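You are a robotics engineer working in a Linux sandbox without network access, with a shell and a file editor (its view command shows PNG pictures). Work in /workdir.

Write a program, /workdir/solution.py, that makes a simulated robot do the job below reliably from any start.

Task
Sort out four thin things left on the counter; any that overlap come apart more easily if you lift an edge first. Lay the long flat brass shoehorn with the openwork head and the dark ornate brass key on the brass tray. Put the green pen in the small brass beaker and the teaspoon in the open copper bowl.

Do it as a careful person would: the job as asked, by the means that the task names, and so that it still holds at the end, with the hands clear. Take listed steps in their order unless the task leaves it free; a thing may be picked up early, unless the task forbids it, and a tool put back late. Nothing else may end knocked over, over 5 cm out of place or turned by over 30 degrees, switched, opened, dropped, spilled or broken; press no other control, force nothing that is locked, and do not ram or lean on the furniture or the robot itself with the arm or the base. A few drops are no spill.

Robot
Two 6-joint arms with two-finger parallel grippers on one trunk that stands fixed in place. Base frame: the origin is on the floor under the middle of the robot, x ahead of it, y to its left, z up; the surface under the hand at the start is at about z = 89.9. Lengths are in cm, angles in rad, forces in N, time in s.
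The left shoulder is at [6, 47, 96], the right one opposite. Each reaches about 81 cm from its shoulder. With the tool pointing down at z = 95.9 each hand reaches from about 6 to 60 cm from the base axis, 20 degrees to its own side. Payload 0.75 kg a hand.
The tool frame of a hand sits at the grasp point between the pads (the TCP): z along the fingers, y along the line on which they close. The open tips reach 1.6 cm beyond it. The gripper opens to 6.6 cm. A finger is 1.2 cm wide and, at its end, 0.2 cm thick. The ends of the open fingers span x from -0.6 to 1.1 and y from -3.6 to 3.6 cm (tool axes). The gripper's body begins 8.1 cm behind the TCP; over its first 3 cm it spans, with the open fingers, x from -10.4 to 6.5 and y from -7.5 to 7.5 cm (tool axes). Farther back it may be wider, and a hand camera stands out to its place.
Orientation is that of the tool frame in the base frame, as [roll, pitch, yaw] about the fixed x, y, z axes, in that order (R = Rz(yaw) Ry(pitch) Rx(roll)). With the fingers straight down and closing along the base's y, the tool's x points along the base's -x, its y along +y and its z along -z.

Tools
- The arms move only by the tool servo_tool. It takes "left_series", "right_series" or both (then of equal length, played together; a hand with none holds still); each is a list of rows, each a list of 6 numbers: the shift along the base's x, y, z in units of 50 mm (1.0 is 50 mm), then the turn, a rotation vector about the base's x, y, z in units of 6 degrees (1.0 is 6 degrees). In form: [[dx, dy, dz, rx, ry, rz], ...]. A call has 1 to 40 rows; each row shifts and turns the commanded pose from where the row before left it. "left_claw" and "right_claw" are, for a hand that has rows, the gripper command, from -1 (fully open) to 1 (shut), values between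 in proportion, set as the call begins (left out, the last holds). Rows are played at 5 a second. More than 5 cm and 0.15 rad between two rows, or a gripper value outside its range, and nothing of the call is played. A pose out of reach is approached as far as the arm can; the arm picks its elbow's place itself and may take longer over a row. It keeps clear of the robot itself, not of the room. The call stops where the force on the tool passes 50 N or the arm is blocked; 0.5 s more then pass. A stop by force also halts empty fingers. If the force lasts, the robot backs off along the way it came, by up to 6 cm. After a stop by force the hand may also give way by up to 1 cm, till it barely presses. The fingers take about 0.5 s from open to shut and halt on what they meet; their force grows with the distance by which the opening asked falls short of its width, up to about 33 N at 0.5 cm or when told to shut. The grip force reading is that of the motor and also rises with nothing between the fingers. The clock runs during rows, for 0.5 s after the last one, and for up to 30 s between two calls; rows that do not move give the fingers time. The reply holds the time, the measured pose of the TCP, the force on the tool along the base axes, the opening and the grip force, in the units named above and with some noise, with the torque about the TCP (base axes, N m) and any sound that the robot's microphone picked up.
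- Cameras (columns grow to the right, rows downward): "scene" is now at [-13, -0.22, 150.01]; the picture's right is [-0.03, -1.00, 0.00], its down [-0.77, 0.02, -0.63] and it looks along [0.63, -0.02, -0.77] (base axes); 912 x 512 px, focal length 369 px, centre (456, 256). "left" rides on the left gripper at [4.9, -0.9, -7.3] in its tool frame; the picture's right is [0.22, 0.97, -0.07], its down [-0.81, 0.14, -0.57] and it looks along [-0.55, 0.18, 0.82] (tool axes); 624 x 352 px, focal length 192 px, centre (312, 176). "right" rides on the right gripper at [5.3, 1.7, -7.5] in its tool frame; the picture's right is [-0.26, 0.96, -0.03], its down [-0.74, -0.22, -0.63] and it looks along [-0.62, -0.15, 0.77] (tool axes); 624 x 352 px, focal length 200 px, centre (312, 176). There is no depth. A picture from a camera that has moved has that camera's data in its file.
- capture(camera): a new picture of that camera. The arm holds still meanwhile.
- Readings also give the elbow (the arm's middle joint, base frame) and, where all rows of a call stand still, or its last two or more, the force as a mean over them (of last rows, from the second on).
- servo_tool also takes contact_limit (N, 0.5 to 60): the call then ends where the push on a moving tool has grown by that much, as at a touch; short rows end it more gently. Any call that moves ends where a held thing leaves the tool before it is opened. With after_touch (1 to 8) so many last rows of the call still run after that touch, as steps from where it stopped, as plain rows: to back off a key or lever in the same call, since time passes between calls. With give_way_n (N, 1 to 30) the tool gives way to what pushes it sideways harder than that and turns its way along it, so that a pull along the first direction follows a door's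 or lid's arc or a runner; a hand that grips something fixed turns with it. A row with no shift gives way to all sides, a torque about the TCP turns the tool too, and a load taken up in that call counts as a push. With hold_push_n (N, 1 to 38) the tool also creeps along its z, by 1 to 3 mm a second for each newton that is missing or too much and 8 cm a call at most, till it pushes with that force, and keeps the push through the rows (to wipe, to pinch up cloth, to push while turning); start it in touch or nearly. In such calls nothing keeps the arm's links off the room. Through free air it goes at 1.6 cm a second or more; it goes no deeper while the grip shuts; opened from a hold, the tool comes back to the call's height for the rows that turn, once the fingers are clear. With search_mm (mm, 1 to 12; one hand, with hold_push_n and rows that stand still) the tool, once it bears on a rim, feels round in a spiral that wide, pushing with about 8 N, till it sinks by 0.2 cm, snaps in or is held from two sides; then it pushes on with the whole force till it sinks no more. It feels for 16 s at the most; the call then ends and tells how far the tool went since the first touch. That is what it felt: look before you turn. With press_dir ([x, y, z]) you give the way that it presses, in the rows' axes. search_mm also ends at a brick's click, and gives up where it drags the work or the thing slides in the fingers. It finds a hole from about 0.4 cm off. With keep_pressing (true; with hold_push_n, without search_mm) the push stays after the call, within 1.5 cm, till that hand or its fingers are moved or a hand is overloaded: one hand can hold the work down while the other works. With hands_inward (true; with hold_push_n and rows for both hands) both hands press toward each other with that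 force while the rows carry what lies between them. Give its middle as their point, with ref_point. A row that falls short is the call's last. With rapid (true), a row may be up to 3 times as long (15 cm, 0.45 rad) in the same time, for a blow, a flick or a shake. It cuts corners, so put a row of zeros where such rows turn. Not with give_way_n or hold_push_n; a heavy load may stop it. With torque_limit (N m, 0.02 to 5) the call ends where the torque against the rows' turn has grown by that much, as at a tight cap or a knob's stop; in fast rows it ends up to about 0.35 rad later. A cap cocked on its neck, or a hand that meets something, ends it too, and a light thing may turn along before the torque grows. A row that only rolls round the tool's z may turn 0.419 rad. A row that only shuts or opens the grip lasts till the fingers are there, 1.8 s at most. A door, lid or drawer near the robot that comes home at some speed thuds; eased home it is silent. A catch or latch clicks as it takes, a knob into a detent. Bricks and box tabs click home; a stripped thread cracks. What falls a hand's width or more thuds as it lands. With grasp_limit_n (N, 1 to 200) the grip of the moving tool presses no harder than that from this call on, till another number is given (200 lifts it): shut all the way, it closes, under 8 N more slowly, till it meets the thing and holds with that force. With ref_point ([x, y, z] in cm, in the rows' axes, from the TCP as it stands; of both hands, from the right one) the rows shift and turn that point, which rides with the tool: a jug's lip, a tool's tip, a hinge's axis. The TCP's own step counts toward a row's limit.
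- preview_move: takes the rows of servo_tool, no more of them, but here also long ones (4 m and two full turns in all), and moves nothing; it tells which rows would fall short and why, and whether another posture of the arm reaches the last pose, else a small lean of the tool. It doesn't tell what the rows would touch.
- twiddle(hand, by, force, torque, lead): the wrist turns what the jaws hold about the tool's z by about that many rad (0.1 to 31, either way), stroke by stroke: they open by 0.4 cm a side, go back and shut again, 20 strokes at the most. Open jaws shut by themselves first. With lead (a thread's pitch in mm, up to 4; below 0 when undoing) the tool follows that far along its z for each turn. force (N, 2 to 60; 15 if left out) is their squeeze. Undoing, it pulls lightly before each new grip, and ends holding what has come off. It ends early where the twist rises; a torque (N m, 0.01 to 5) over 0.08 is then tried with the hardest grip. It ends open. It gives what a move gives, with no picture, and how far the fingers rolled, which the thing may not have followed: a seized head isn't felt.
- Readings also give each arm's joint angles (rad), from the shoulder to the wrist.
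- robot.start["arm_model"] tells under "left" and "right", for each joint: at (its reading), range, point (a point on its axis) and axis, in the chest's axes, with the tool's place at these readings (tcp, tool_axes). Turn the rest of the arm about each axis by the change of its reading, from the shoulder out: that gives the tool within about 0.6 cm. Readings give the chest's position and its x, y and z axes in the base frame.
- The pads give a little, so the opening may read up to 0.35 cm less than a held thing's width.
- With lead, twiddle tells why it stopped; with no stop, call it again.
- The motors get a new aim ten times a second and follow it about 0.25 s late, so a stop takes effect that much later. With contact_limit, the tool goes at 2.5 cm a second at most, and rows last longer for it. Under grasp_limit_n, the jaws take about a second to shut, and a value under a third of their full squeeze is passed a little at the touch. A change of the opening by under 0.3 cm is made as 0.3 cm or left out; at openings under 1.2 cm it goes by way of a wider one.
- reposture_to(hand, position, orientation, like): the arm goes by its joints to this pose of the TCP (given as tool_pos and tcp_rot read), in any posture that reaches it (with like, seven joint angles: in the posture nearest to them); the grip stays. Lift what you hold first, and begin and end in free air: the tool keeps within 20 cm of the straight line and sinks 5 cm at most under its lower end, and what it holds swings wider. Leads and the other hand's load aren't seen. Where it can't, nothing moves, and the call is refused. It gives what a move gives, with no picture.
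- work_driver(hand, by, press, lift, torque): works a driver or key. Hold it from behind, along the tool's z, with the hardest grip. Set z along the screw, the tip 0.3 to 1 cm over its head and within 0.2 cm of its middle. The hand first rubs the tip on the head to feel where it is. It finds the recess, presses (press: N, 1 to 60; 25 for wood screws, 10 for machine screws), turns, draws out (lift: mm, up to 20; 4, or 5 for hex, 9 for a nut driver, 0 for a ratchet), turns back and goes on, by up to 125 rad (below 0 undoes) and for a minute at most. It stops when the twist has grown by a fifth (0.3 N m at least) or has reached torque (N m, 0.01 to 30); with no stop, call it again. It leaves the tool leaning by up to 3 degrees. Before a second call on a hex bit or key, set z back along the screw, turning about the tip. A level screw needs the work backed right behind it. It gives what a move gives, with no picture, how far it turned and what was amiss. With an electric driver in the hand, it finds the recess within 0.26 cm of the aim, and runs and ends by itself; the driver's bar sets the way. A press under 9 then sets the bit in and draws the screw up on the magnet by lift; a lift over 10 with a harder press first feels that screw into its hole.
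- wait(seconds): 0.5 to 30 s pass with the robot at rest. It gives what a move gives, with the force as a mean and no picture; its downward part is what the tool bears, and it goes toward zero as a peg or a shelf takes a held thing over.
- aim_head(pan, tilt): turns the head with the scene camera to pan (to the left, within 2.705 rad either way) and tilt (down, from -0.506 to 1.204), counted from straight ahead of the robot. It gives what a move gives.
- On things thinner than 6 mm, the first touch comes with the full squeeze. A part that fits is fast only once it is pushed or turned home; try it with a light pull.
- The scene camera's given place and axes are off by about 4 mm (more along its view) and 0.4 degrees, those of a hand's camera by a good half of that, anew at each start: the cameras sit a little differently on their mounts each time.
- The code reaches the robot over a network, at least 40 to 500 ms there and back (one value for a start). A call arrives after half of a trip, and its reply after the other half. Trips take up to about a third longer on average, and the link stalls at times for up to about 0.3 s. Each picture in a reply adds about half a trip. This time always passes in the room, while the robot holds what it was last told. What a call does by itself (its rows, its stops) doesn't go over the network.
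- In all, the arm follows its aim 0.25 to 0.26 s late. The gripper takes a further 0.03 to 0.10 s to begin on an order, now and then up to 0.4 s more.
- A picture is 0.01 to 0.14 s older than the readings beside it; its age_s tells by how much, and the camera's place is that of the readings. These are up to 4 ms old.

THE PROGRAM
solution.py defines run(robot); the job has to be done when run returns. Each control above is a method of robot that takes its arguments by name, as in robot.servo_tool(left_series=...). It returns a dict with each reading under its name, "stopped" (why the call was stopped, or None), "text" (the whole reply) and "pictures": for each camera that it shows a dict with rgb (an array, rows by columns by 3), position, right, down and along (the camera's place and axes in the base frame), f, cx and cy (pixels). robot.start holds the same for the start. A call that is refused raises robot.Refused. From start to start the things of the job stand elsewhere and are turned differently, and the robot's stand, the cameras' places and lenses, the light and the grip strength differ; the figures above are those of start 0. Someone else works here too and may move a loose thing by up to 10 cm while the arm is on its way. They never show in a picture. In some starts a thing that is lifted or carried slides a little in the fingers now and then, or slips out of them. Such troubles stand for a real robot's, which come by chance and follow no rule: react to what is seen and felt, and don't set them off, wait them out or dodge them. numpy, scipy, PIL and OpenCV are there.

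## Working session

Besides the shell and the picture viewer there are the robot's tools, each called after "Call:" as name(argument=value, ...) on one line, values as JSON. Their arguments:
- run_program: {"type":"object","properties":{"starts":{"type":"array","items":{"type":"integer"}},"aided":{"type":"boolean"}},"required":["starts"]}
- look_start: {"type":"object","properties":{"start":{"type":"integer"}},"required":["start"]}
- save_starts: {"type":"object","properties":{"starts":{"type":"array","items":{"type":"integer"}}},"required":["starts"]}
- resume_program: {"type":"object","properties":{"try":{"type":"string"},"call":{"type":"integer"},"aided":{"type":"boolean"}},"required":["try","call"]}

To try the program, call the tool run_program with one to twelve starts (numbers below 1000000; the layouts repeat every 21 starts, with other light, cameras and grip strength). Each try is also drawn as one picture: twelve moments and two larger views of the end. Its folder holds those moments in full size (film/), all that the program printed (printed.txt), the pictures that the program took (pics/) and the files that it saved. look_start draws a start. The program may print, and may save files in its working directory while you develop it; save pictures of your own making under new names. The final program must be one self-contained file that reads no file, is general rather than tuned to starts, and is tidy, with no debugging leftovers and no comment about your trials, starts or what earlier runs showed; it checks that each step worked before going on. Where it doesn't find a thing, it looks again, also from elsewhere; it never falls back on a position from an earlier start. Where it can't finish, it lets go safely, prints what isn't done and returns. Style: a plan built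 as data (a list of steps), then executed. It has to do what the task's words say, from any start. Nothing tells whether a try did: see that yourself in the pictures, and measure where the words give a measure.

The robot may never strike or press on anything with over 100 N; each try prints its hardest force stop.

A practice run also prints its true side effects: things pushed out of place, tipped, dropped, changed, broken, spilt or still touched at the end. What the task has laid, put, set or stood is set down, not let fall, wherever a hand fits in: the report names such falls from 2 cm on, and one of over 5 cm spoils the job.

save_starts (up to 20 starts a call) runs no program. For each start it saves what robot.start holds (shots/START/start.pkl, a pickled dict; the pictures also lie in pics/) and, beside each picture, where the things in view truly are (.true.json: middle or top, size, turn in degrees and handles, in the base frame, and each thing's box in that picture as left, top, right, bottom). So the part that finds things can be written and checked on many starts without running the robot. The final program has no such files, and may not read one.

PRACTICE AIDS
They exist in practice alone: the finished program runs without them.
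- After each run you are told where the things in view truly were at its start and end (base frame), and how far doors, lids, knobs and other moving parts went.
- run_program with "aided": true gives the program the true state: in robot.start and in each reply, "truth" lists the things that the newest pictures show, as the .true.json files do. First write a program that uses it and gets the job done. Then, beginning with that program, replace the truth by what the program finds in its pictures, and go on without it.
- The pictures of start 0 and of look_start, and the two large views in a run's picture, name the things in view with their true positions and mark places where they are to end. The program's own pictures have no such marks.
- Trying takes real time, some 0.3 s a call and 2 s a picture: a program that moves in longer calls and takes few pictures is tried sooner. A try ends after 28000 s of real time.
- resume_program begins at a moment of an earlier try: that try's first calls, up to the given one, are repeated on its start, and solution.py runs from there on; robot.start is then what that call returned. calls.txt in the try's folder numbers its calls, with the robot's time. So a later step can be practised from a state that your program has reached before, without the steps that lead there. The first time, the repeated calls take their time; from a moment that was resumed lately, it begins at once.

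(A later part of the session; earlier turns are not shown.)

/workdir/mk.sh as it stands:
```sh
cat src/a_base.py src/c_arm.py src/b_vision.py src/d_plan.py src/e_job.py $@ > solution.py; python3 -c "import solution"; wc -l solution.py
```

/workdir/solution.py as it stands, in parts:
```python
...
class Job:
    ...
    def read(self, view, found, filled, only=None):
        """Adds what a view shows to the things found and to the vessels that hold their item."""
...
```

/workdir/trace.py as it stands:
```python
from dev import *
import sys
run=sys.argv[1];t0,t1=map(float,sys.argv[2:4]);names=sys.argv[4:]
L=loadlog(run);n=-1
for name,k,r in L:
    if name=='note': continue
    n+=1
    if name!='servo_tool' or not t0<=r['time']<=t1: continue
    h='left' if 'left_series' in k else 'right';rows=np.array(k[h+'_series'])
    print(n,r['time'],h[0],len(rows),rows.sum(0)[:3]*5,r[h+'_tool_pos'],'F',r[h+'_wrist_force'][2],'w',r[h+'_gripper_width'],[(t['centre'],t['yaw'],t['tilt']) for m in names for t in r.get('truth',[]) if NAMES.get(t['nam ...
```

```bash
cd /workdir && python rep.py 29.218 | sed -e 's/ co\.[0-9]* be\.[0-9]* bo\.[0-9]*//' -e 's/pe\.[^ ]* te\.[^ ]* //' -e 's/lev [-0-9.]* \[[^]]*\]//' | cut -c1-290 | head -10; python trace.py 29.218 0 9999 shoehorn | grep -B17 -A2 "left the tool" | cut -c1-150
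```

```text
== 29.218
 #16 t153  tr.44 ke.68 sh.54A.29T.36 ke.35A.15T.30 ke.63 sh.21A.17T.29 ke.55 sh.24A.23T.18   BAD shoehorn [-19.38  -0.96]
 #46 t225  tr.42 ke.68 sh.59A.29T.40 ke.68A.69T.20 ke.63 sh.19A.15T.29 ke.58 sh.21A.23T.12   BAD shoehorn [ 2.11 -0.64]
   shoehorn r>tray c42.6 g1.7 l-11 c-35 s+1| 0.41 0.43 0.14 !!!take t239 it is not where it was seen   
 #68 t290  tr.44 ke.69 sh.59A.26T.36 ke.69A.69T.29 ke.61 sh.19A.18T.31 ke.57 sh.26A.25T.18   BAD shoehorn [ -9.95 -10.78]
   shoehorn r>tray c7.0 g1.7 l20 c1 s+1| 0.54 0.29 0.29 0.28 0.27 0.32 0.20 0.14 !!!take t347 it is not where it was seen !!!park t350 the held thing left the tool; the tray moved [-1.8  1.1] tray moved [-1.8  1.1]
 #114 t381  tr.64 ke.69 sh.58A.25T.39 ke.69A.69T.25 ke.63 sh.43A.20T.42   BAD shoehorn [2.44 0.52]
   shoehorn r>tray c32.0 g1.7 l35 c7 s-1| 0.50 0.50 0.41 0.34 0.30 e[-0.4 -0.2  0. ] w0.27 off[-2.1  0.1] m0.48/0.8 m0.42/0.4 down dz1.2 sag-2.2 w0.27 err[-1.2  0.1  1.5] 
 #157 t453  tr.47 ke.69 sh.59A.54T.59 ke.69A.69T.17  
   key r>tray c1.5 g-0.5 l-0 c2 s-1| 0.68 0.74 0.45 0.36 0.36 e[-0. -0. -0.] w0.87 off[-0.5  0.3] m0.31/0.2 m0.21/20.5 down dz-0.3 sag1.3 w0.86 err[ 0.2 -0.4 -0.8] 
83 319.9 r 2 [ 0.    0.12 -0.3 ] [58.0, -25.72, 92.43] F 10.5 w 2.77 [([63.3, -19.4, 93.4], 167.0, 97)]
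84 321.2 r 2 [ 0.    0.18 -0.3 ] [58.08, -25.7, 92.42] F 13.6 w 2.77 [([63.3, -19.4, 93.4], 167.0, 97)]
85 322.5 r 2 [-0.08  0.16 -0.3 ] [58.21, -25.66, 92.37] F 18.2 w 2.77 [([63.4, -19.3, 93.4], 167.0, 97)]
87 325.1 r 5 [0.18 0.05 4.04] [58.14, -25.87, 92.96] F -4.5 w 2.75 [([63.7, -19.3, 91.8], 169.0, 94)]
88 326.9 r 5 [-0.01 -0.    1.91] [58.18, -25.86, 94.89] F 1.2 w 2.75 [([63.7, -19.3, 91.8], 169.0, 94)]
90 330.9 r 11 [-0.25  4.58 -0.84] [57.93, -21.42, 96.24] F -5.5 w 2.75 [([63.7, -19.3, 91.8], 169.0, 94)]
91 332.7 r 5 [-0.    0.14 -1.78] [58.08, -21.28, 94.72] F 5.7 w 2.75 [([63.7, -19.3, 91.8], 169.0, 94)]
92 334.1 r 3 [-0.15 -0.   -0.72] [57.86, -21.28, 93.28] F 4.6 w 2.75 [([63.7, -19.3, 91.8], 169.0, 94)]
94 336.9 r 6 [0.18 2.41 0.  ] [57.92, -18.94, 93.63] F -4.2 w 2.75 [([63.7, -19.3, 91.8], 169.0, 94)]
95 338.2 r 2 [ 0.12  0.07 -0.37] [58.09, -18.89, 93.3] F -3.1 w 2.75 [([63.7, -19.3, 91.8], 169.0, 94)]
96 339.4 r 2 [-0.05  0.02 -0.36] [58.15, -18.82, 93.01] F 4.6 w 2.75 [([63.7, -19.3, 91.8], 169.0, 94)]
97 340.6 r 2 [-0.11 -0.05 -0.34] [58.16, -18.82, 92.45] F 10.6 w 2.87 [([63.5, -19.3, 91.8], 170.0, 94)]
98 341.8 r 2 [-0.12 -0.05 -0.39] [58.13, -18.83, 92.43] F 11.3 w 2.87 [([63.5, -19.3, 91.8], 170.0, 94)]
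99 343.1 r 2 [-0.09 -0.04 -0.31] [58.06, -18.83, 92.42] F 12.2 w 2.87 [([63.4, -19.3, 91.8], 170.0, 94)]
100 344.3 r 2 [-0.02 -0.04 -0.3 ] [58.07, -18.83, 92.41] F 14.5 w 2.87 [([63.4, -19.3, 91.8], 170.0, 94)]
101 345.5 r 2 [-0.03 -0.04 -0.3 ] [58.05, -18.84, 92.4] F 14.4 w 2.85 [([63.4, -19.3, 91.8], 170.0, 94)]
102 346.8 r 2 [-0.01 -0.03 -0.3 ] [58.05, -18.85, 92.39] F 16.7 w 2.85 [([63.4, -19.3, 91.8], 170.0, 94)]
104 349.8 r 5 [0.17 0.07 4.62] [57.76, -19.06, 93.34] F -2.3 w 2.75 [([63.2, -19.4, 91.8], 170.0, 94)] stopped in row 5 (right hand): the held thing l
105 351.7 r 5 [0.05 0.02 3.5 ] [57.79, -19.0, 95.01] F -7.5 w 2.75 [([63.2, -19.4, 91.8], 170.0, 94)]
106 353.5 r 5 [-0.03 -0.01  1.33] [57.89, -18.96, 96.31] F -6.3 w 2.75 [([63.2, -19.4, 91.8], 170.0, 94)]
```

```bash
cd /workdir && sh mk.sh && wc -l solution.py && awk 'length>120' solution.py | head; python -c "import ast;ast.parse(open('solution.py').read())"; grep -n -i -E "spy|resume|debug|trial|run 0|start [0-9]|open\(|truth|pickle|imwrite|save" solution.py | head -20; diff solution.py solution_v26.py | wc -l
```

```text
1162 solution.py
1162 solution.py
80
```

```bash
cd /workdir && sed -n 1,520p solution.py
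```

```text
"""Sorts a shoehorn, a key, a pen and a teaspoon onto a tray, into a beaker and into a bowl.

Lengths are in cm, angles in degrees and poses are 4 x 4 matrices in the base frame.
A thing's own frame lies on the surface under its middle, with x along its length.
"""
import copy
import re
from collections import Counter, namedtuple
from contextlib import contextmanager

import cv2
import numpy as np
from scipy.spatial.transform import Rotation

Step = namedtuple("Step", "item place")
PLAN = [
    Step("shoehorn", "tray"),
    Step("key", "tray"),
    Step("pen", "beaker"),
    Step("teaspoon", "bowl"),
]
PLACES = dict(PLAN)

# A place to take an item by: its x and height, the jaws' opening, and how far the fingers
# may lean along the item and cant across it without weakening the hold.
Grip = namedtuple("Grip", "x height opening lean cant")
# discs: (x, radius) of circles that cover the item; width: at its grips; height: of its axis;
# grips: the best one first.
Item = namedtuple("Item", "discs width height grips")
ITEMS = {
    "shoehorn": Item([(-11, 1.1), (-9, 0.9), (-7, 0.7), (-5, 0.5), (-3, 0.4), (-1, 0.4), (1, 0.4),
                      (3, 0.5), (6, 2.4), (7.7, 2.4), (11, 1)], 0.7, 0.35,
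                     [Grip(1.7, 0.35, 2.8, 28, 0), Grip(-0.8, 0.35, 2.8, 21, 0)]),
    "key": Item([(-4.8, 1), (-2.8, 1), (-0.7, 0.4), (2.1, 2.5), (4.4, 1.5)], 0.7, 0.3,
                [Grip(-0.5, 0.3, 2.6, 14, 0)]),
    "pen": Item([(x, 0.6) for x in np.linspace(-6.5, 6.5, 9)], 1.0, 0.5,
                [Grip(-2.6, 0.5, 3.0, 35, 7), Grip(2.6, 0.5, 3.0, 35, 7)]),
    "teaspoon": Item([(-6.5, 0.5), (-4.5, 0.5), (-2.5, 0.4), (-0.5, 0.3), (1.5, 0.3), (4, 1.4), (5.7, 1.3)],
                     0.5, 0.8, [Grip(0.3, 1.1, 2.6, 35, 28), Grip(-2.2, 0.65, 2.6, 35, 14)]),
}
# Walls of the round vessels as (radius, height), from the foot to the rim.
WALLS = {
    "beaker": [(2.3, 0.0), (2.7, 1.8), (3.1, 4.0), (3.3, 7.5)],
    "bowl": [(3.2, 0.0), (4.6, 1.0), (5.4, 3.0), (5.9, 5.0)],
}
FULL_WALLS = {"beaker": WALLS["beaker"] + [(7, 12.5)], "bowl": WALLS["bowl"] + [(9, 7)]}  # round what sticks out
FLOORS = {"beaker": 1.0, "bowl": 0.5, "tray": 0.4}
TRAY_HALF, TRAY_FLOOR_HALF, TRAY_HEIGHT = np.array([13.0, 9.0]), np.array([10.3, 6.2]), 1.5


class Setback(Exception):
    """An action did not work out; the step starts again from a fresh look."""


# ---------------------------------------------------------------- geometry

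def shift(x=0.0, y=0.0, z=0.0):
    offset = np.stack(np.broadcast_arrays(x, y, z), -1)
    pose = np.tile(np.eye(4), offset.shape[:-1] + (1, 1))
    pose[..., :3, 3] = offset
    return pose


def turn(axis, angle):
    angle = np.radians(angle)
    i, j = {"x": (1, 2), "y": (2, 0), "z": (0, 1)}[axis]
    pose = np.tile(np.eye(4), np.shape(angle) + (1, 1))
    pose[..., i, i] = pose[..., j, j] = np.cos(angle)
    pose[..., j, i], pose[..., i, j] = np.sin(angle), -np.sin(angle)
    return pose


def apply(pose, points):
    """Points (n x 3) as seen from outside each of the poses."""
    return np.asarray(points) @ np.swapaxes(pose[..., :3, :3], -1, -2) + pose[..., None, :3, 3]


def combinations(*values):
    return [a.ravel() for a in np.meshgrid(*values, indexing="ij")]


def heading(pose):
    return np.degrees(np.arctan2(pose[..., 1, 0], pose[..., 0, 0]))


def difference(start, end):
    """The shift and the rotation vector that lead from one pose to another."""
    rotation = Rotation.from_matrix(end[:3, :3] @ start[:3, :3].T)
    return end[:3, 3] - start[:3, 3], rotation.as_rotvec(degrees=True)


def length(vectors):
    return np.linalg.norm(vectors, axis=-1)


def apart(first, second):
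    """The distance between two poses, seen from above."""
    return length((first - second)[..., :2, 3])


def excess(value, limit):
    return np.maximum(value - limit, 0)


# ---------------------------------------------------------------- arms

DOWN = turn("y", 180)
UPPER_ARM, FOREARM, HAND, FINGERTIP, FULL_OPENING = 30.59, 30.0, 19.98, 1.6, 6.6
LONGEST_REACH = 60.1  # of the wrist from the shoulder
# The parts of the hand as balls (x, y, z, radius) in the tool frame; a finger's y is from its pad.
FINGER_BALLS = ([(0.25, 0.1, 1, 0.6)] + [(x, 0.6, -0.5, 0.75) for x in (-0.3, 0.8)]
                + [(x, y, -2, 0.85) for x in (-0.6, 1.1) for y in (0.7, 1.6)]
                + [(x, y, z, 1) for x in (-0.8, 1.2) for y in (0.8, 2.3) for z in (-3.7, -6.2)])
BODY_BALLS = [(x, y, -10.4, 2.4) for x in (-1, 1) for y in (-5.4, -1.8, 1.8, 5.4)] + [
    (5.4, 0, -7.9, 1.6), (-5, 0, -13, 2.2), (-8.3, 0, -12.3, 3), (0, 0, -15, 3.6), (0, 0, -20, 5.5)]


class Arm:
    def __init__(self, robot, side):
        self.robot, self.side, self.reading, self.other = robot, side, robot.start, None
        model = robot.start["arm_model"][side]
        self.shoulder = np.add(robot.start["chest position"], model["point"][1])
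        self.rest = shift(*(self.shoulder + [24, 0, 18])) @ DOWN
        self.command = self.pose
        self.camera = apply(np.linalg.inv(self.pose), [robot.start["pictures"][side]["position"]])[0]

    @property
    def pose(self):
        pose = shift(*self.reading[self.side + "_tool_pos"])
        pose[:3, :3] = Rotation.from_euler("xyz", self.reading[self.side + "_tcp_rot"]).as_matrix()
        return pose

    @property
    def height(self):
        return self.pose[2, 3]

    @property
    def sag(self):
        return self.command[2, 3] - self.height

    @property
    def opening(self):
        return self.reading[self.side + "_gripper_width"]

    @property
    def push(self):
        return self.reading[self.side + "_wrist_force"][2]

    def wrist(self, pose):
        """The wrist's place, from the shoulder."""
        return pose[..., :3, 3] - HAND * pose[..., :3, 2] - self.shoulder

    def angles(self, pose):
        """The forearm's swing and dip and the wrist's roll, bend and spin at a tool pose."""
        wrist = self.wrist(pose)
        span = length(wrist)
        swing = np.degrees(np.arctan2(wrist[..., 1], wrist[..., 0]))
        corner = (span ** 2 + FOREARM ** 2 - UPPER_ARM ** 2) / (2 * span * FOREARM)
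        dip = np.degrees(np.arccos(np.clip(corner, -1, 1)) - np.arcsin(wrist[..., 2] / span))
        m = turn("y", -dip) @ turn("z", -swing) @ pose @ turn("y", -90)
        joints = np.degrees([np.arctan2(m[..., 1, 0], -m[..., 2, 0]),
                             np.arccos(np.clip(m[..., 0, 0], -1, 1)),
                             np.arctan2(m[..., 0, 1], m[..., 0, 2])])
        return np.stack([swing, dip, *joints])

    def strain(self, pose):
        """A cost that grows toward the arm's limits and is infinite beyond them."""
        span = length(self.wrist(pose))
        _, _, roll, bend, spin = np.abs(self.angles(pose))
        within = (span < 59.5) & (span > 20) & (bend > 14) & (bend < 120) & (spin < 165) & (roll < 95)
        cost = (excess(span, 56.5) / 2) ** 2 + (excess(spin, 120) / 50) ** 2 + (excess(30, bend) / 12) ** 2
        return np.where(within, cost + (roll / 70) ** 2, np.inf)

    def within_reach(self, pose, reach=60.0):
        """The pose, drawn level toward the shoulder as far as the arm's length demands."""
        wrist = self.wrist(pose)
        share = np.sqrt(reach ** 2 - wrist[..., 2] ** 2) / length(wrist[..., :2])
        back = wrist * np.minimum(share - 1, 0)[..., None]
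        return shift(back[..., 0], back[..., 1]) @ pose

    def balls(self, opening):
        """Balls that cover the fingers, and balls that cover the rest of the hand."""
        fingers = [(x, side * (opening / 2 + y), z, r) for side in (-1, 1) for x, y, z, r in FINGER_BALLS]
        return np.array(fingers), np.array(BODY_BALLS + [(*(self.camera + [0.4, 0, -0.6]), 1.4)])

    def outline(self, pose, opening):
        """Centres and radii of balls that cover the hand and the forearm, in the base frame."""
        hand = np.concatenate(self.balls(opening))
        swing, dip = self.angles(pose)[:2]
        forearm = apply(turn("z", swing) @ turn("y", dip), np.outer(np.linspace(0, -FOREARM, 9), [1, 0, 0]))
        forearm += (self.wrist(pose) + self.shoulder)[..., None, :]
        return np.concatenate([apply(pose, hand[:, :3]), forearm], -2), np.r_[hand[:, 3], [3.6] * 9]

    def between(self, start, end, stride=3.0):
        """Poses on the straight way to a pose, turning as the wrist's joints allow."""
        first, last = self.angles(start), self.angles(end)
        way = end[:3, 3] - start[:3, 3]
        count = int(max(length(way) / stride, length(last - first) / 5)) + 1
        share = np.arange(1, count + 1) / count
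        swing, dip, roll, bend, spin = first[:, None] + np.outer(last - first, share)
        poses = (shift(*(start[:3, 3, None] + np.outer(way, share))) @ turn("z", swing) @ turn("y", dip)
                 @ turn("x", roll) @ turn("y", bend) @ turn("x", spin) @ turn("y", 90))
        return self.within_reach(poses, LONGEST_REACH)

    def follow(self, poses, opening=None, pause=1):
        """Commands the poses in turn; the opening is set as the move begins."""
        moves, previous = [], self.command
        for pose in [*poses, *[poses[-1]] * pause]:
            offset, rotation = difference(previous, pose)
            parts = int(max(length(offset) / 4.5, length(rotation) / 8)) + 1
            moves += [((np.r_[offset / 5, rotation / 6] / parts).tolist(), pose)] * parts
            previous = pose
        grip = {} if opening is None else {self.side + "_claw": float(1 - 2 * opening / FULL_OPENING)}
        for first in range(0, len(moves), 40):
            rows, reached = zip(*moves[first:first + 40])
            try:
                self.reading = self.robot.servo_tool(**{self.side + "_series": list(rows)}, **grip)
            except self.robot.Refused as refusal:
                raise Setback(f"a move was refused: {refusal}") from refusal
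            self.command = reached[-1]
            if self.reading["stopped"]:
                self.other.reading = self.reading
                self.command, self.other.command = self.pose, self.other.pose
                raise Setback(self.reading["stopped"])
            if any(float(way) > 0.5 for way in re.findall(r"short by ([\d.]+) cm", self.reading["text"])):
                self.command = self.pose
                raise Setback("a pose was out of reach")

    def move(self, pose, opening=None, stride=2.0):
        self.follow(self.between(self.command, pose, stride), opening)

    def set_opening(self, opening):
        self.follow([self.command], opening, pause=3)

    def aim(self, pose, height):
        """Commands this height over the pose, making up for how far the soft joints leave the tool aside."""
        trail = self.command[:2, 3] - self.pose[:2, 3]
        self.move(shift(*np.clip(trail, -0.8, 0.8), height - pose[2, 3]) @ pose, stride=0.5)

    def heave(self, rise):
        """Commands the tool higher by the shoulder alone, so that it doesn't scrape while that joint sticks."""
        reach = self.command[:3, 3] - self.shoulder
        hinge = shift(*self.shoulder) @ turn("z", self.angles(self.command)[0])
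        angle = np.degrees(rise / (reach @ hinge[:3, 0]))
        self.follow(hinge @ turn("y", -angle * np.linspace(0, 1, 5)[1:]) @ np.linalg.inv(hinge) @ self.command)

    def lift_off(self, rise):
        wanted = self.height + rise
        for _ in range(5):
            if self.height < wanted - 0.4:
                self.heave(wanted - self.height + max(0.5 - self.sag, 0))

    def rise_to(self, pose):
        """Goes to a pose and commands it higher for as long as the arm sags below it."""
        self.aim(pose, pose[2, 3] + max(self.sag, 0))
        for _ in range(4):
            missing = pose[2, 3] - self.height
            if missing < 0.5:
                return
            self.aim(pose, self.command[2, 3] + missing + 0.3)

    def lower_to(self, pose, reserve=0.0):
        """Lowers the tool to a pose and at most the reserve beyond; tells whether it met something."""
        heights = [self.height]
        while self.height > pose[2, 3] - reserve + 0.15:
            step = np.clip(0.7 * (self.height - pose[2, 3] - reserve), 0.3 + 0.2 * max(self.sag, 0), 2.5)
            self.aim(pose, self.command[2, 3] - step)
            heights.append(self.height)
            stalled = len(heights) > 2 and heights[-3] - self.height < 0.15
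            plain = self.push > 15 or (not reserve and self.height < pose[2, 3] + 1)
            if self.sag < (-2.0 if not stalled else -0.5 if plain else -1.2):
                return True
        return False


# ---------------------------------------------------------------- vision

# How a material stands out from its surroundings: weights on lightness, greenness, warmth and detail,
# and where these are compared: cm inside an outline, and pixels outside it.
Material = namedtuple("Material", "weights inside outside", defaults=[0.25, 1.7])
BRASS, DARK_BRASS = Material((-1, 6, 4, 1)), Material((-2.6, 4, 1, 0.5))
EMBOSSED, BRASS_ON_BRASS = Material((-1, 5, 3, 1.1), outside=4.5), Material((-5, -4, 8, 0))
GREEN, BLACK, STEEL = Material((0, 1.8, -1, 0)), Material((-1.5, -1, -2.2, 0)), Material((0.3, -2.5, -4, 0), outside=3)
TARNISH, SMOOTH_FLOOR = Material((0, 12, -1.5, 0), 0.7, 2.3), Material((0, 0, 0, -2), 4.8, 0)
GOLD, COPPER, LIT = [Material(weights, 0.7, 2.3) for weights in [(-0.2, 3, 1.8, 0), (0, -2, 3, 0), (3, 0, 0, 0)]]

# One half of each thing's outline as (x, y, z, material of the stretch that ends there).
# For the round vessels x points away from the camera.
OUTLINES = {
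    "shoehorn": [(-12, 0, 0.3, None), (-11.8, 0.8, 0.4, EMBOSSED), (-11.1, 1.13, 0.4, EMBOSSED),
                 (-4.5, 0.38, 0.35, EMBOSSED), (3.5, 0.38, 0.35, EMBOSSED), (4.6, 1.7, 0.35, EMBOSSED),
                 (6.1, 2.4, 0.35, EMBOSSED), (7.7, 2.4, 0.35, EMBOSSED), (9.2, 1.7, 0.35, EMBOSSED),
                 (10, 0.7, 0.35, EMBOSSED)],
    "key": [(-5.8, 0, 0.3, None), (-5.5, 0.75, 0.3, BRASS), (-4.75, 1.05, 0.3, BRASS), (-4, 0.75, 0.3, BRASS),
            (-3.7, 0.32, 0.3, None), (1.1, 0.36, 0.3, DARK_BRASS), (1.1, 1.6, 0.3, DARK_BRASS),
            (1.7, 2.5, 0.3, DARK_BRASS), (2.6, 2.5, 0.3, DARK_BRASS), (3.2, 1.7, 0.3, DARK_BRASS),
            (3.6, 1.2, 0.3, None), (4.5, 1.55, 0.3, DARK_BRASS), (5.4, 1.1, 0.3, DARK_BRASS),
            (5.8, 0, 0.3, DARK_BRASS)],
    "pen": [(-6.3, 0, 0.5, None), (-6.2, 0.42, 0.5, GREEN), (-3, 0.52, 0.5, GREEN), (1.75, 0.52, 0.5, GREEN),
            (5.15, 0.5, 0.5, BLACK), (6.6, 0.2, 0.5, STEEL)],
    "teaspoon": [(-7, 0, 0.1, None), (-6.6, 0.38, 0.1, STEEL), (-1.9, 0.32, 0.6, STEEL), (2.4, 0.25, 1.2, STEEL),
                 (3.2, 1, 1.1, STEEL), (4.5, 1.42, 1.1, STEEL), (6.2, 1, 1.2, STEEL), (7, 0, 1.2, STEEL)],
    "tray": [(-13, 0, 0.9, None), (-13, 8.2, 0.9, TARNISH), (-12.2, 9, 0.9, None), (12.2, 9, 0.9, TARNISH),
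             (13, 8.2, 0.9, None), (13, 0, 0.9, TARNISH),
             (-12.7, 0, 0.9, None), (-12.7, 4, 0.9, SMOOTH_FLOOR), (-9, 8.7, 0.9, None), (9, 8.7, 0.9, SMOOTH_FLOOR),
             (12.7, 4, 0.9, None), (12.7, 0, 0.9, SMOOTH_FLOOR)],
    "beaker": [(-2.5, 0, 1, None), (-1.9, 1.7, 1, GOLD), (-0.7, 2.6, 2, GOLD), (-0.2, 3.2, 7.5, GOLD),
               (2.2, 2.4, 7.5, GOLD), (3.3, 0, 7.5, GOLD)],
    "bowl": [(-5.2, 0, 0.5, None), (-4.5, 2.7, 0.5, COPPER), (-3.2, 4.6, 1.5, COPPER), (-1.9, 5.7, 5, COPPER),
             (1.4, 5.4, 5, COPPER), (3.9, 3.4, 5, COPPER), (5, 0, 5, COPPER)],
    "counter edge": [(0, 0, 0, None), (0, 36, 0, LIT)],
}
OUTLINES["shoehorn on tray"] = [(x, y, z, BRASS_ON_BRASS) for x, y, z, _ in OUTLINES["shoehorn"]]
WORKSPACE = shift(45)  # the middle of the arms' reach
LANDMARKS = ["counter edge", "beaker", "bowl", "tray"]
# The corners of a finger in the tool frame, y from its pad.
FINGER_CORNERS = np.array([(x, y, z) for back, front, thickness, z in
                           [(-0.5, 0.9, 0.2, 1.6), (-1.6, 2, 3.7, -3.2), (-1.7, 2.1, 4, -5), (-1.6, 2, 3.2, -7)]
                           for x in (back, front) for y in (0, thickness)])

Match = namedtuple("Match", "score pose")


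def best(matches):
    return max(matches, key=lambda match: match.score)


def stretches(points):
    return np.stack([points[:-1], points[1:]], 1)


def probes(name, pixel):
    """Points inside and outside both sides of an outline (n x 4 x 3), and the weights of their cues."""
    spacing = 1.2 if name in LANDMARKS else 0.8
    points, weights = [], []
    for (*start, _), (*end, material) in zip(OUTLINES[name], OUTLINES[name][1:]):
        if material is None:
            continue
        way = np.subtract(end, start)
        normal = np.array([-way[1], way[0] + way[2], 0]) / np.hypot(way[1], way[0] + way[2])
        count = int(length(way) / spacing + 1.5)
        for share in (np.arange(count) + 0.5) / count:
            edge = start + share * way
            pair = np.array([edge - material.inside * normal, edge + (0.15 + material.outside * pixel) * normal])
            points.append([*pair, *(pair * [1, -1, 1])])
            weights.append(material.weights)
    return np.array(points), np.float32(weights)


def evidence(inside_left, outside_left, inside_right, outside_right):
    """How much the contrasts on the two sides speak for a thing being there; 0 where they are hidden."""
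    left, right = inside_left - outside_left, inside_right - outside_right
    both = 0.7 * np.tanh(np.fmin(left, right)) + 0.3 * np.tanh(np.fmax(left, right)) - 0.25
    return np.nan_to_num(np.where(np.isnan(left + right), both / 2, both))


class View:
    """A picture as lightness, greenness, warmth and detail, with NaN where the robot is in the way."""

    def __init__(self, picture, offset=0.0):
        self.position, self.focus = np.add(picture["position"], offset), picture["f"]
        self.axes = np.array([picture["right"], picture["down"], picture["along"]])
        self.centre = np.array([picture["cx"], picture["cy"]]) - 0.5
        logs = np.log(cv2.GaussianBlur(np.float32(picture["rgb"]), (0, 0), 0.7) + 8)
        colours = logs @ np.float32([[1 / 3, 1 / 3, 1 / 3], [-1, 2, -1], [1, 0, -1]]).T
        slope = cv2.GaussianBlur(np.hypot(*np.gradient(colours[..., 0])), (0, 0), 0.7)
        self.cues = np.dstack([colours, np.log(slope + 0.02)])

    def project(self, points):
        local = (points - self.position) @ self.axes.T
        return self.centre + self.focus * local[..., :2] / np.maximum(local[..., 2:], 0.1)

    def hide(self, corners):
        cv2.fillConvexPoly(self.cues, cv2.convexHull(np.int32(self.project(corners))), (np.nan,) * 4)

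    def hide_fingers(self, arm):
        for side in (-1, 1):
            self.hide(apply(arm.pose, (FINGER_CORNERS + [0, arm.opening / 2 - 0.1, 0]) * [1, side, 1]))

    def hide_balls(self, centres, radii):
        directions = np.column_stack(combinations([-1, -0.35, 0.35, 1], [-1, 0, 1], [-1, 0, 1]))
        for centre, radius in zip(centres, radii):
            self.hide(centre + radius * directions / length(directions)[:, None])

    def sample(self, points):
        pixels = np.float32(self.project(points)).reshape(len(points), -1, 2)
        cues = cv2.remap(self.cues, pixels, None, cv2.INTER_LINEAR, borderValue=(np.nan,) * 4)
        return cues.reshape(*points.shape[:-1], 4)

    def pixel_size(self, pose):
        return length(pose[:3, 3] - self.position) / self.focus

    def scores(self, name, poses):
        points, weights = probes(name, self.pixel_size(poses[0]))
        cues = self.sample(apply(poses, points.reshape(-1, 3))).reshape(len(poses), -1, 4, 4)
        return evidence(*np.einsum("nmkc,mc->knm", cues, weights)).mean(-1)

    def search(self, name, middle, reach, yaws, cell, **fit):
        """The best match of a thing lying level, on a grid round the middle (a pose)."""
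        points, weights = probes(name, self.pixel_size(middle))
        border = int(length(points[..., :2]).max() / cell) + 2
        half = np.int32(np.divide(reach, cell))
        x, y = np.meshgrid(*[cell * np.arange(-n, n + 1) for n in half + border], indexing="ij")
        layers = {z: self.sample(apply(middle, np.dstack([x, y, np.full_like(x, z)])))
                  for z in set(np.round(points[:, 0, 2] * 4) / 4)}
        maps = [layers[np.round(probe[0, 2] * 4) / 4] @ weight for probe, weight in zip(points, weights)]
        matches = []
        for yaw in yaws:
            cells = np.int32(np.round(apply(turn("z", yaw), points)[..., :2] / cell)) + border
            total = 0
            for cue, probe in zip(maps, cells):
                total += evidence(*[cue[i:i + 2 * half[0] + 1, j:j + 2 * half[1] + 1] for i, j in probe])
            place = cell * (np.unravel_index(total.argmax(), total.shape) - half)
            matches.append(Match(total.max() / len(points), middle @ shift(*place) @ turn("z", yaw)))
        distinct = []
        for _, pose in sorted(matches, key=lambda match: -match.score):
            if all(length((pose - other) @ [12, 0, 0, 1]) > 2 for other in distinct):
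                distinct.append(pose)
        return best(self.refine(name, pose, **fit) for pose in distinct[:6])

    def refine(self, name, pose, spread=(0.3, 0.3, 0, 0, 0, 3), pivot=0.0):
        """Fits the outline closely. The spread is the likely shift and turn along x, y and z about the pivot."""
        random = np.random.default_rng(0)
        mean, width = np.zeros(7), np.ones(7)
        for _ in range(12):
            samples = mean + width * random.standard_normal((300, 7))
            samples[0] = mean
            x, y, z, roll, pitch, yaw, growth = (samples * [*spread, 0.025]).T
            poses = pose @ shift(x + pivot, y, z) @ turn("z", yaw) @ turn("y", pitch) @ turn("x", roll)
            sizes = np.eye(4) + growth[:, None, None] * np.diag([1, 1, 1, 0])
            scores = self.scores(name, poses @ sizes @ shift(-pivot))
            elite = samples[np.argsort(0.004 * (samples ** 2).sum(1) - scores)[:30]]
            mean, width = elite.mean(0), 0.4 * width + 0.6 * elite.std(0)
        return Match(scores[0], poses[0] @ shift(-pivot))

    def find(self, name, level):
        """The best match within the arms' reach."""
        if name == "counter edge":
            return self.search(name, shift(29, 0, level), (10, 0), np.arange(-30, 30, 0.5), 0.3)
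        if name == "tray":
            return self.search(name, shift(56, 0, level), (25, 46), np.arange(0, 180, 4), 0.5)
        if name in WALLS:
            return self.search(name, shift(54, 0, level), (23, 46), [-15, 0, 15, 30], 0.4)
        return self.search(name, WORKSPACE @ shift(z=level), (25, 48), np.arange(0, 360, 4), 0.3)

    def find_around(self, name, middle):
        """The best match near a place, of an item that may lean on something."""
        return self.search(name, middle, (12, 12), np.arange(0, 360, 3), 0.25, spread=(0.3, 0.3, 0.2, 4, 4, 3))

    def find_on_tray(self, name, tray):
        name = "shoehorn on tray" if name == "shoehorn" else name
        return self.search(name, tray @ shift(z=FLOORS["tray"]), TRAY_FLOOR_HALF, np.arange(0, 360, 2), 0.2)

    def find_close(self, name, pose, reach, pivot):
        """The best match in a close view of an item that should be near this pose."""
        return best(self.search(look, pose, reach, np.arange(-16, 17, 2), 0.15, spread=(0.6, 0.25, 0.1, 0, 3, 2),
                                pivot=pivot) for look in OUTLINES if look.startswith(name))

    def facing(self, name, axes):
        """Poses of an item that lies along the x of these poses and shows the camera its outline."""
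        camera = apply(np.linalg.inv(axes), [self.position])[..., 0, :]
        return axes @ turn("x", np.degrees(np.arctan2(-camera[..., 1], camera[..., 2]))) @ shift(z=-ITEMS[name].height)

    def find_held(self, name, pose):
        middle = self.facing(name, pose @ shift(z=ITEMS[name].height))
        return self.search(name, middle, (2.5, 3), np.arange(-24, 25, 2), 0.15)

    def find_in_vessel(self, name, vessel, vessel_pose):
        """The best match of an item that stands on a vessel's floor and leans on its rim."""
        radius, height = WALLS[vessel][-1]
        foot, aside, yaw, end = combinations(np.arange(0.6 - radius, 2.1, 0.5), np.arange(-2, 2.1, 0.4),
                                             np.arange(0, 360, 4), [0, 180])
        tilt = np.degrees(np.arctan2(height - FLOORS[vessel], radius - 0.5 - foot))
        poses = (vessel_pose @ turn("z", yaw) @ shift(foot, aside, FLOORS[vessel]) @ turn("y", -tilt)
                 @ shift(7) @ turn("z", end))
        camera = apply(np.linalg.inv(poses), [self.position])[:, 0]
        poses = self.facing(name, poses)
        scores = np.concatenate([self.scores(name, batch) for batch in np.array_split(poses, 20)])
        scores *= length(camera[:, 1:]) / length(camera)
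        return Match(scores.max(), poses[scores.argmax()])

    def hide_thing(self, name, pose, full=False):
        """Keeps what has been found from being taken for something else; of the tray, only its rim."""
        if name == "counter edge":
            patches = [[(x, y, 0) for x in (-12, 0.3) for y in (-60, 60)]]
        elif name == "tray":
            corners = np.array([(1, 1, 1), (-1, 1, 1), (-1, -1, 1), (1, -1, 1), (1, 1, 1)]) * [*TRAY_HALF, 0.9]
            patches = [np.r_[side * [0.82, 0.68, 1], side * [1.02, 1.03, 1]] for side in stretches(corners)]
        elif name in WALLS:
            wall = [(radius, 0, height) for radius, height in (FULL_WALLS if full else WALLS)[name]]
            patches = [np.concatenate(apply(turn("z", np.arange(0, 360, 20)), wall))]
        else:
            half = np.array([point[:3] for point in OUTLINES[name]], float)
            patches = [np.r_[stretch, stretch * [1, -1, 1]] for stretch in stretches(half)]
        for patch in patches:
            self.hide(apply(pose, patch))

# ---------------------------------------------------------------- planning

def item_balls(name):
    """Balls that cover an item, in its own frame."""
    return np.array([(x, 0, ITEMS[name].height, r) for x, r in ITEMS[name].discs])


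def wall_distance(wall, radius, height):
    distance = np.inf
    for (r0, h0), (r1, h1) in zip(wall, wall[1:]):
        dr, dh = r1 - r0, h1 - h0
        share = np.clip(((radius - r0) * dr + (height - h0) * dh) / (dr * dr + dh * dh), 0, 1)
        distance = np.minimum(distance, np.hypot(radius - r0 - share * dr, height - h0 - share * dh))
    return distance


class World:
    """Where things were last seen."""

    def __init__(self, level, viewpoint):
        self.level, self.viewpoint = level, np.asarray(viewpoint)
        self.poses = {}
        self.delivered = set()  # items that were let go over their place
```

```bash
cd /workdir && sed -n 520,830p solution.py
```

```text
        self.delivered = set()  # items that were let go over their place
        self.filled = set()  # vessels seen to hold their item
        self.ground = np.zeros((0, 2))

    def relocate(self, place, pose):
        """Notes that a place was moved; the tray takes along what lies on it."""
        old, self.poses[place] = self.poses[place], pose
        motion = min(pose @ turn("z", [0, 180]) @ np.linalg.inv(old), key=lambda motion: abs(heading(motion)))
        for name in ITEMS.keys() & self.poses.keys():
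            if place == "tray" and lies_on_tray(name, self.poses[name], old):
                self.poses[name] = motion @ self.poses[name]

    def distance(self, points):
        """How far points are from the vessels and from what sticks out of them."""
        height, distance = points[..., 2] - self.level, np.full(points.shape[:-1], np.inf)
        full = {PLACES[item] for item in self.delivered - self.poses.keys()}
        for name in WALLS.keys() & self.poses.keys():
            wall = (FULL_WALLS if name in full else WALLS)[name]
            radius = length(points[..., :2] - self.poses[name][:2, 3])
            distance = np.minimum(distance, wall_distance(wall, radius, height))
        return distance

    def clearance(self, arm, poses, opening):
        """The room left round the fingers and round the rest of the hand, at each tool pose."""
        fingers, body = arm.balls(opening)
        points = apply(poses, body[:, :3])
        room = np.minimum(self.distance(points), points[..., 2] - self.level - TRAY_HEIGHT)
        return ((self.distance(apply(poses, fingers[:, :3])) - fingers[:, 3]).min(-1),
                (room - body[:, 3]).min(-1))

    def gap(self, points, ignore=None):
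        """How far points are from the items, seen from above."""
        gap = np.full(points.shape[:-1], np.inf)
        for name in ITEMS.keys() & self.poses.keys() - {ignore}:
            balls = item_balls(name)
            for centre, radius in zip(apply(self.poses[name], balls[:, :3]), balls[:, 3]):
                gap = np.minimum(gap, length(points[..., :2] - centre[:2]) - radius)
        return gap

    def beyond_tray(self, points):
        if "tray" not in self.poses:
            return np.full(points.shape[:-1], np.inf)
        return (np.abs(apply(np.linalg.inv(self.poses["tray"]), points)[..., :2]) - TRAY_HALF).max(-1)

    def within_edge(self, points):
        if "counter edge" not in self.poses:
            return np.full(points.shape[:-1], np.inf)
        return apply(np.linalg.inv(self.poses["counter edge"]), points)[..., 0]

    def room(self, points, ignore=None):
        """How far points on the counter are from its edge and from everything on it."""
        return np.min([self.gap(points, ignore), self.distance(points) - 2, self.beyond_tray(points),
                       self.within_edge(points)], 0)

    def mark_ground(self):
        """Notes grid points that lie between the things, and so on the counter."""
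        if len(self.poses) < 3:
            raise Setback("too little of the counter is to be seen")
        hull = cv2.convexHull(np.float32([pose[:2, 3] for pose in self.poses.values()]))
        grid = zip(*combinations(np.arange(20.0, 58, 4), np.arange(-60.0, 60, 5)))
        self.ground = np.array([point for point in grid if cv2.pointPolygonTest(hull, point, True) > -3])


# Ways to set an item down: its poses, their costs and the offsets from which it is lowered.
Spots = namedtuple("Spots", "place poses costs entries")


class Route(namedtuple("Route", "cost arm grip grasp place spot entry")):
    """How an item is taken (the grasp is the tool's pose in the item's frame) and where it is set down."""

    @property
    def goal(self):
        return self.spot @ self.grasp

    @property
    def above(self):
        return shift(*self.entry) @ self.goal


WEAK = 25.0  # the cost of a grasp that slants more than its grip allows, so that it is a last resort


def grasps(grip):
    """Tool poses in an item's frame, with the fingertips on the surface, and their costs."""
    flip, lean, cant = combinations([0, 180], np.arange(-42, 43, 7), np.arange(-35, 36, 7))
    corner = 0.6 * np.sin(np.radians(lean))
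    depth = (grip.height - grip.opening / 2 * np.sin(np.radians(np.abs(cant)))) / np.cos(np.radians(cant))
    poses = (shift(grip.x, 0, grip.height) @ turn("z", flip) @ turn("x", cant)
             @ shift(-corner, 0, np.abs(corner) - depth) @ turn("y", lean) @ DOWN @ shift(-0.25, 0, -FINGERTIP))
    beyond = excess(np.abs(lean), grip.lean) + excess(np.abs(cant), grip.cant)
    return poses, 3 * np.minimum((lean / grip.lean) ** 2, 1) + (cant / 11) ** 2 + WEAK * (beyond > 0) + beyond / 7


def footing_costs(world, name, poses, opening):
    """The cost of setting the fingertips down by another item, the tray's rim or, if low, the counter's edge."""
    tips = apply(poses, [(x, y * opening / 2, FINGERTIP) for x in (-0.35, 0.85) for y in (-1, 0, 1)])
    rim = np.abs(world.beyond_tray(tips) + 1) - 1
    edge = world.within_edge(tips) - 1.5 + 4 * (tips[..., 2] - world.poses[name][2, 3])
    return 3 * excess(0.6, np.min([world.gap(tips, name), rim, edge], (0, -1)))


def tray_overhang(name, poses, tray):
    """How far an item reaches beyond the tray's flat floor."""
    balls = item_balls(name)
    points = apply(np.linalg.inv(tray) @ poses, balls[:, :3])
    return (np.abs(points[..., :2]) + balls[:, 3:] - TRAY_FLOOR_HALF).max((-1, -2))


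def lies_on_tray(name, pose, tray):
    return tray_overhang(name, pose, tray) < (TRAY_HALF - TRAY_FLOOR_HALF).min() + 0.7


def tray_spots(world, name, grip):
    x, y, yaw = combinations(np.arange(-7, 7.1, 0.5), np.arange(-4, 4.1, 0.5), np.arange(0, 360, 5))
    poses = world.poses["tray"] @ shift(x, y, FLOORS["tray"]) @ turn("z", yaw)
    overhang, balls = tray_overhang(name, poses, world.poses["tray"]), item_balls(name)
    gap = (world.gap(apply(poses, balls[:, :3]), name) - balls[:, 3]).min(-1)
    costs = (excess(overhang, -0.3) / 0.7) ** 2 + (excess(2.0, gap) / 0.7) ** 2
    best = [np.flatnonzero(yaw == angle)[costs[yaw == angle].argmin()] for angle in np.unique(yaw)]
    pitches = [-10, 0, 10] if name == "key" else [0]
    index, roll, pitch = combinations([i for i in best if overhang[i] < 1.9], np.arange(-24, 25, 8), pitches)
    tilted = turn("y", pitch) @ turn("x", roll)
    lowest = (apply(tilted, balls[:, :3] * [1, 0, 0])[..., 2] - np.abs(tilted[:, 2, 1:2]) * balls[:, 3]).min(-1)
    return Spots("tray", poses[index] @ shift(z=-lowest) @ tilted,
                 costs[index] - costs.min() + (roll / 18) ** 2 + (pitch / 12) ** 2,
                 np.tile([0, 0, 3.5], (len(index), 1)))


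def beaker_spots(world, name, grip):
    """The pen stands nearly upright on the end that is farther from the fingers."""
    yaw, tilt, roll = combinations(np.arange(0, 360, 15), [5, 12, 19], np.arange(-180, 180, 30))
    base = world.poses["beaker"] @ turn("z", yaw)
    aside = 3.0 * np.tan(np.radians(tilt))
    poses = (base @ shift(aside, 0, FLOORS["beaker"] + 0.3) @ turn("y", 90 - tilt) @ turn("x", roll)
             @ shift(-7.1, 0, -ITEMS[name].height) @ turn("z", 180 * (grip.x > 0)))
    costs = (roll / 70) ** 2 + (tilt / 13) ** 2
    return Spots("beaker", poses, costs, [0, 0, 8.5] - aside[:, None] * base[:, :3, 0])


def bowl_spots(world, name, grip):
    """The spoon's handle slants up over the rim; its scoop is on the floor or, for a far bowl, a little short of it."""
    yaw, tilt, roll, short = combinations(np.arange(0, 360, 15), np.arange(36, 61, 6), np.arange(-60, 61, 15), [0, 1])
    base = world.poses["bowl"] @ turn("z", yaw)
    scoop = np.hypot(2.1 * np.sin(np.radians(tilt)), 0.7 * np.cos(np.radians(tilt)))
    poses = (base @ shift(tilt / 27 - 2.4 * short, 0, FLOORS["bowl"] + scoop + short) @ turn("y", tilt)
             @ turn("x", roll) @ shift(-4.7, 0, -1))
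    costs = (roll / 40) ** 2 + ((tilt - 36) / 12) ** 2 + 7 * short
    return Spots("bowl", poses, costs, shift(-1, 0, 6 - short)[:, :3, 3])


HOVER = np.array([0, 0, 3.0])


def tool_costs(world, arm, poses, entries, opening):
    """The cost of working at each tool pose and of coming in to it; infinite where it can't be done."""
    raised = poses.copy()
    raised[..., :3, 3] += entries
    costs = np.where(length(arm.wrist(raised)) < 60, 0.0, np.inf)
    near = np.isfinite(costs)
    costs[near] = np.maximum(arm.strain(poses[near]), arm.strain(raised[near]))
    near = np.isfinite(costs)
    fingers, body = world.clearance(arm, poses[near], opening)
    costs[near] += np.where((fingers > 0.2) & (body > 0.6),
                            (excess(1.6, fingers) / 0.45) ** 2 + (excess(2.5, body) / 0.9) ** 2, np.inf)
    return costs


def hidden_share(world, arm, poses, vessel):
    """How much the arm hides from the scene camera, at each tool pose: of a vessel, and of the space over it."""
    radius, height = WALLS[vessel][-1]
    marks = [(0, 0, height), (-radius, 0, height / 3), (0, radius, height / 2), (0, -radius, height / 2),
             (0, -1.5, height + 3), (0, 1.5, height + 3), (0, -1.5, height + 7), (0, 1.5, height + 7)]
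    rays = world.poses[vessel][:3, 3] + marks - world.viewpoint
    centres, radii = arm.outline(poses, 1)
    centres -= world.viewpoint
    aside = (centres ** 2).sum(-1, keepdims=True) - (centres @ rays.T / length(rays)) ** 2
    hidden = (aside < radii[:, None] ** 2).any(-2)
    return hidden[:, :4].mean(-1), hidden[:, 4:].mean(-1)


def release_opening(name):
    return ITEMS[name].width + 1.2


def spot_costs(world, arm, name, spots, grasp_poses):
    """A table of costs: a row for each spot, a column for each grasp."""
    poses = spots.poses[:, None] @ grasp_poses
    costs = spots.costs[:, None] + tool_costs(world, arm, poses, spots.entries[:, None], release_opening(name))
    if spots.place in WALLS:
        i, j = np.nonzero(np.isfinite(costs))
        vessel, over = hidden_share(world, arm, shift(*spots.entries[i].T) @ poses[i, j], spots.place)
        costs[i, j] += 4 * vessel ** 2 + 3 * over * (spots.place == "beaker")
    return costs


def counter_spots(world, name, grip=None):
    """Free places on the counter where an item can wait for a better grasp or for the other hand."""
    index, yaw = combinations(np.arange(len(world.ground)), np.arange(0, 360, 30))
    poses = shift(*world.ground[index].T, world.level) @ turn("z", yaw)
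    balls = item_balls(name)
    room = (world.room(apply(poses, balls[:, :3]), name) - balls[:, 3]).min(-1)
    return Spots("counter", poses[room > 2], excess(4, room[room > 2]), np.tile(HOVER, ((room > 2).sum(), 1)))


SPOTS = {"tray": tray_spots, "beaker": beaker_spots, "bowl": bowl_spots, "counter": counter_spots}


def plan_route(world, arms, step, failed, detour_cost=9.0):
    """The best hand, grasp and spot for a step, by way of the counter if no hand can do it at once.

    Grasps like the failed ones cost more.
    """
    name, routes, ways = step.item, [], []
    stops = counter_spots(world, name)
    onward = np.full(len(stops.poses), np.inf)
    for arm in arms:
        for rank, grip in enumerate(ITEMS[name].grips):
            poses, costs = grasps(grip)
            costs = costs + rank + sum(2 * np.exp(-length(length(poses - grasp)) ** 2) for grasp in failed)
            spots = SPOTS[step.place](world, name, grip)
            take = (costs + tool_costs(world, arm, world.poses[name] @ poses, HOVER, grip.opening)
                    + footing_costs(world, name, world.poses[name] @ poses, grip.opening))
            useful = (costs < WEAK) | (take < np.sort(take)[12])
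            poses, costs, take = poses[useful], costs[useful], take[useful]
            put, stop = (spot_costs(world, arm, name, where, poses) for where in (spots, stops))
            onward = np.minimum(onward, (stop + costs + put.min(0)).min(1) + detour_cost)
            ways.append((arm, grip, poses, take, spots, put, stop))
    for arm, grip, poses, take, spots, put, stop in ways:
        for where, total in ((spots, take + put), (stops, take + stop + onward[:, None])):
            if np.isfinite(total).any():
                i, j = np.unravel_index(total.argmin(), total.shape)
                routes.append(Route(total[i, j], arm, grip, poses[j], where.place, where.poses[i], where.entries[i]))
    if not routes:
        raise Setback("no hand can reach it and take it there")
    return min(routes, key=lambda route: route.cost)


def plan_spot(world, route, name, place):
    """The route with the best spot for its grasp, rather one like the spot that it has."""
    spots = SPOTS[place](world, name, route.grip)
    costs = spot_costs(world, route.arm, name, spots, route.grasp[None])[:, 0]
    if not np.isfinite(costs).any():
        raise Setback(f"the {place} can't be reached with this grasp")
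    change = (spots.poses - route.spot)[:, :3]
    i = (costs + 0.4 * length(length(change[..., :3])) + 0.02 * length(change[..., 3])).argmin()
    return route._replace(cost=costs[i], place=place, spot=spots.poses[i], entry=spots.entries[i])


def plan_path(world, arm, goal, opening, load=None):
    """The lowest way to the goal on which the hand and its load (balls in the tool frame) stay clear.

    It is commanded higher by as much as the arm sags.
    """
    sag = max(arm.sag, 0)
    start, paths = shift(z=-sag) @ arm.command, []
    low, high = sorted([start[2, 3], goal[2, 3]])
    for height in [low, (low + high) / 2, *(high + np.arange(0, 16, 3))]:
        corners = [arm.within_reach(shift(z=height - pose[2, 3]) @ pose, 59)
                   for pose in (start, goal) if height > pose[2, 3]]
        stations = [start, *corners, goal]
        legs = list(zip(stations, stations[1:]))
        fine = np.concatenate([[start], *[arm.between(a, b, 1.0) for a, b in legs]])
        room = np.minimum(*world.clearance(arm, fine, opening))
        if load is not None:
            points = apply(fine, load[:, :3])
            free = np.minimum(world.distance(points) - load[:, 3], points[..., 2] - world.level - 1)
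            room = np.minimum(room, free.min(-1))
        along = np.r_[0, np.cumsum(length(np.diff(fine[:, :3, 3], axis=0)))]
        wanted = np.minimum(np.minimum(room[0] + 0.1 * along, room[-1] + 0.1 * (along[-1] - along)), 2.8)
        lack = (wanted - room).max() + excess(arm.angles(fine)[3].max(), 124)
        paths.append((max(lack, 0.3), np.concatenate([arm.between(a, b) for a, b in legs])))
        if lack <= 0.3:
            break
    return arm.within_reach(shift(z=sag) @ min(paths, key=lambda path: path[0])[1], LONGEST_REACH)



# ---------------------------------------------------------------- the job

ROUGH_LEVEL = 90.0
MOST_ATTEMPTS = 9
EMPTY = 0.06  # the opening of jaws that have shut on nothing
FLAT = {"shoehorn", "key", "teaspoon"}  # on edge these can sink so far into the pads that the jaws read empty
PLAINEST_FIRST = ["pen", "teaspoon", "shoehorn", "key"]
LOOKALIKES = {"shoehorn": "key"}
# The least score of a match that is expected there, that is found by searching, that needs no second look,
# that holds against signs to the contrary, and that can't be part of another thing.
FAINT, CLEAR, SURE, STRONG, UNMISTAKABLE = 0.15, 0.25, 0.33, 0.42, 0.52
UNSEEN = Match(0.0, None)
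IN_HAND, IN_VESSEL = 0.2, {"beaker": 0.05, "bowl": 0.2}


@contextmanager
def noted(action):
    """Prints a setback in an action and goes on."""
    try:
        yield
    except Setback as setback:
        print(f"{action}: {setback}")


class Job:
    def __init__(self, robot):
        self.robot = robot
        left, right = self.arms = Arm(robot, "left"), Arm(robot, "right")
        left.other, right.other = right, left
        self.world = World(ROUGH_LEVEL, robot.start["pictures"]["scene"]["position"])
        self.scene_offset = np.zeros(3)
        self.last_known = {}
        self.misses = {name: [] for name in ITEMS}
        self.failed_grasps = {name: [] for name in ITEMS}
```

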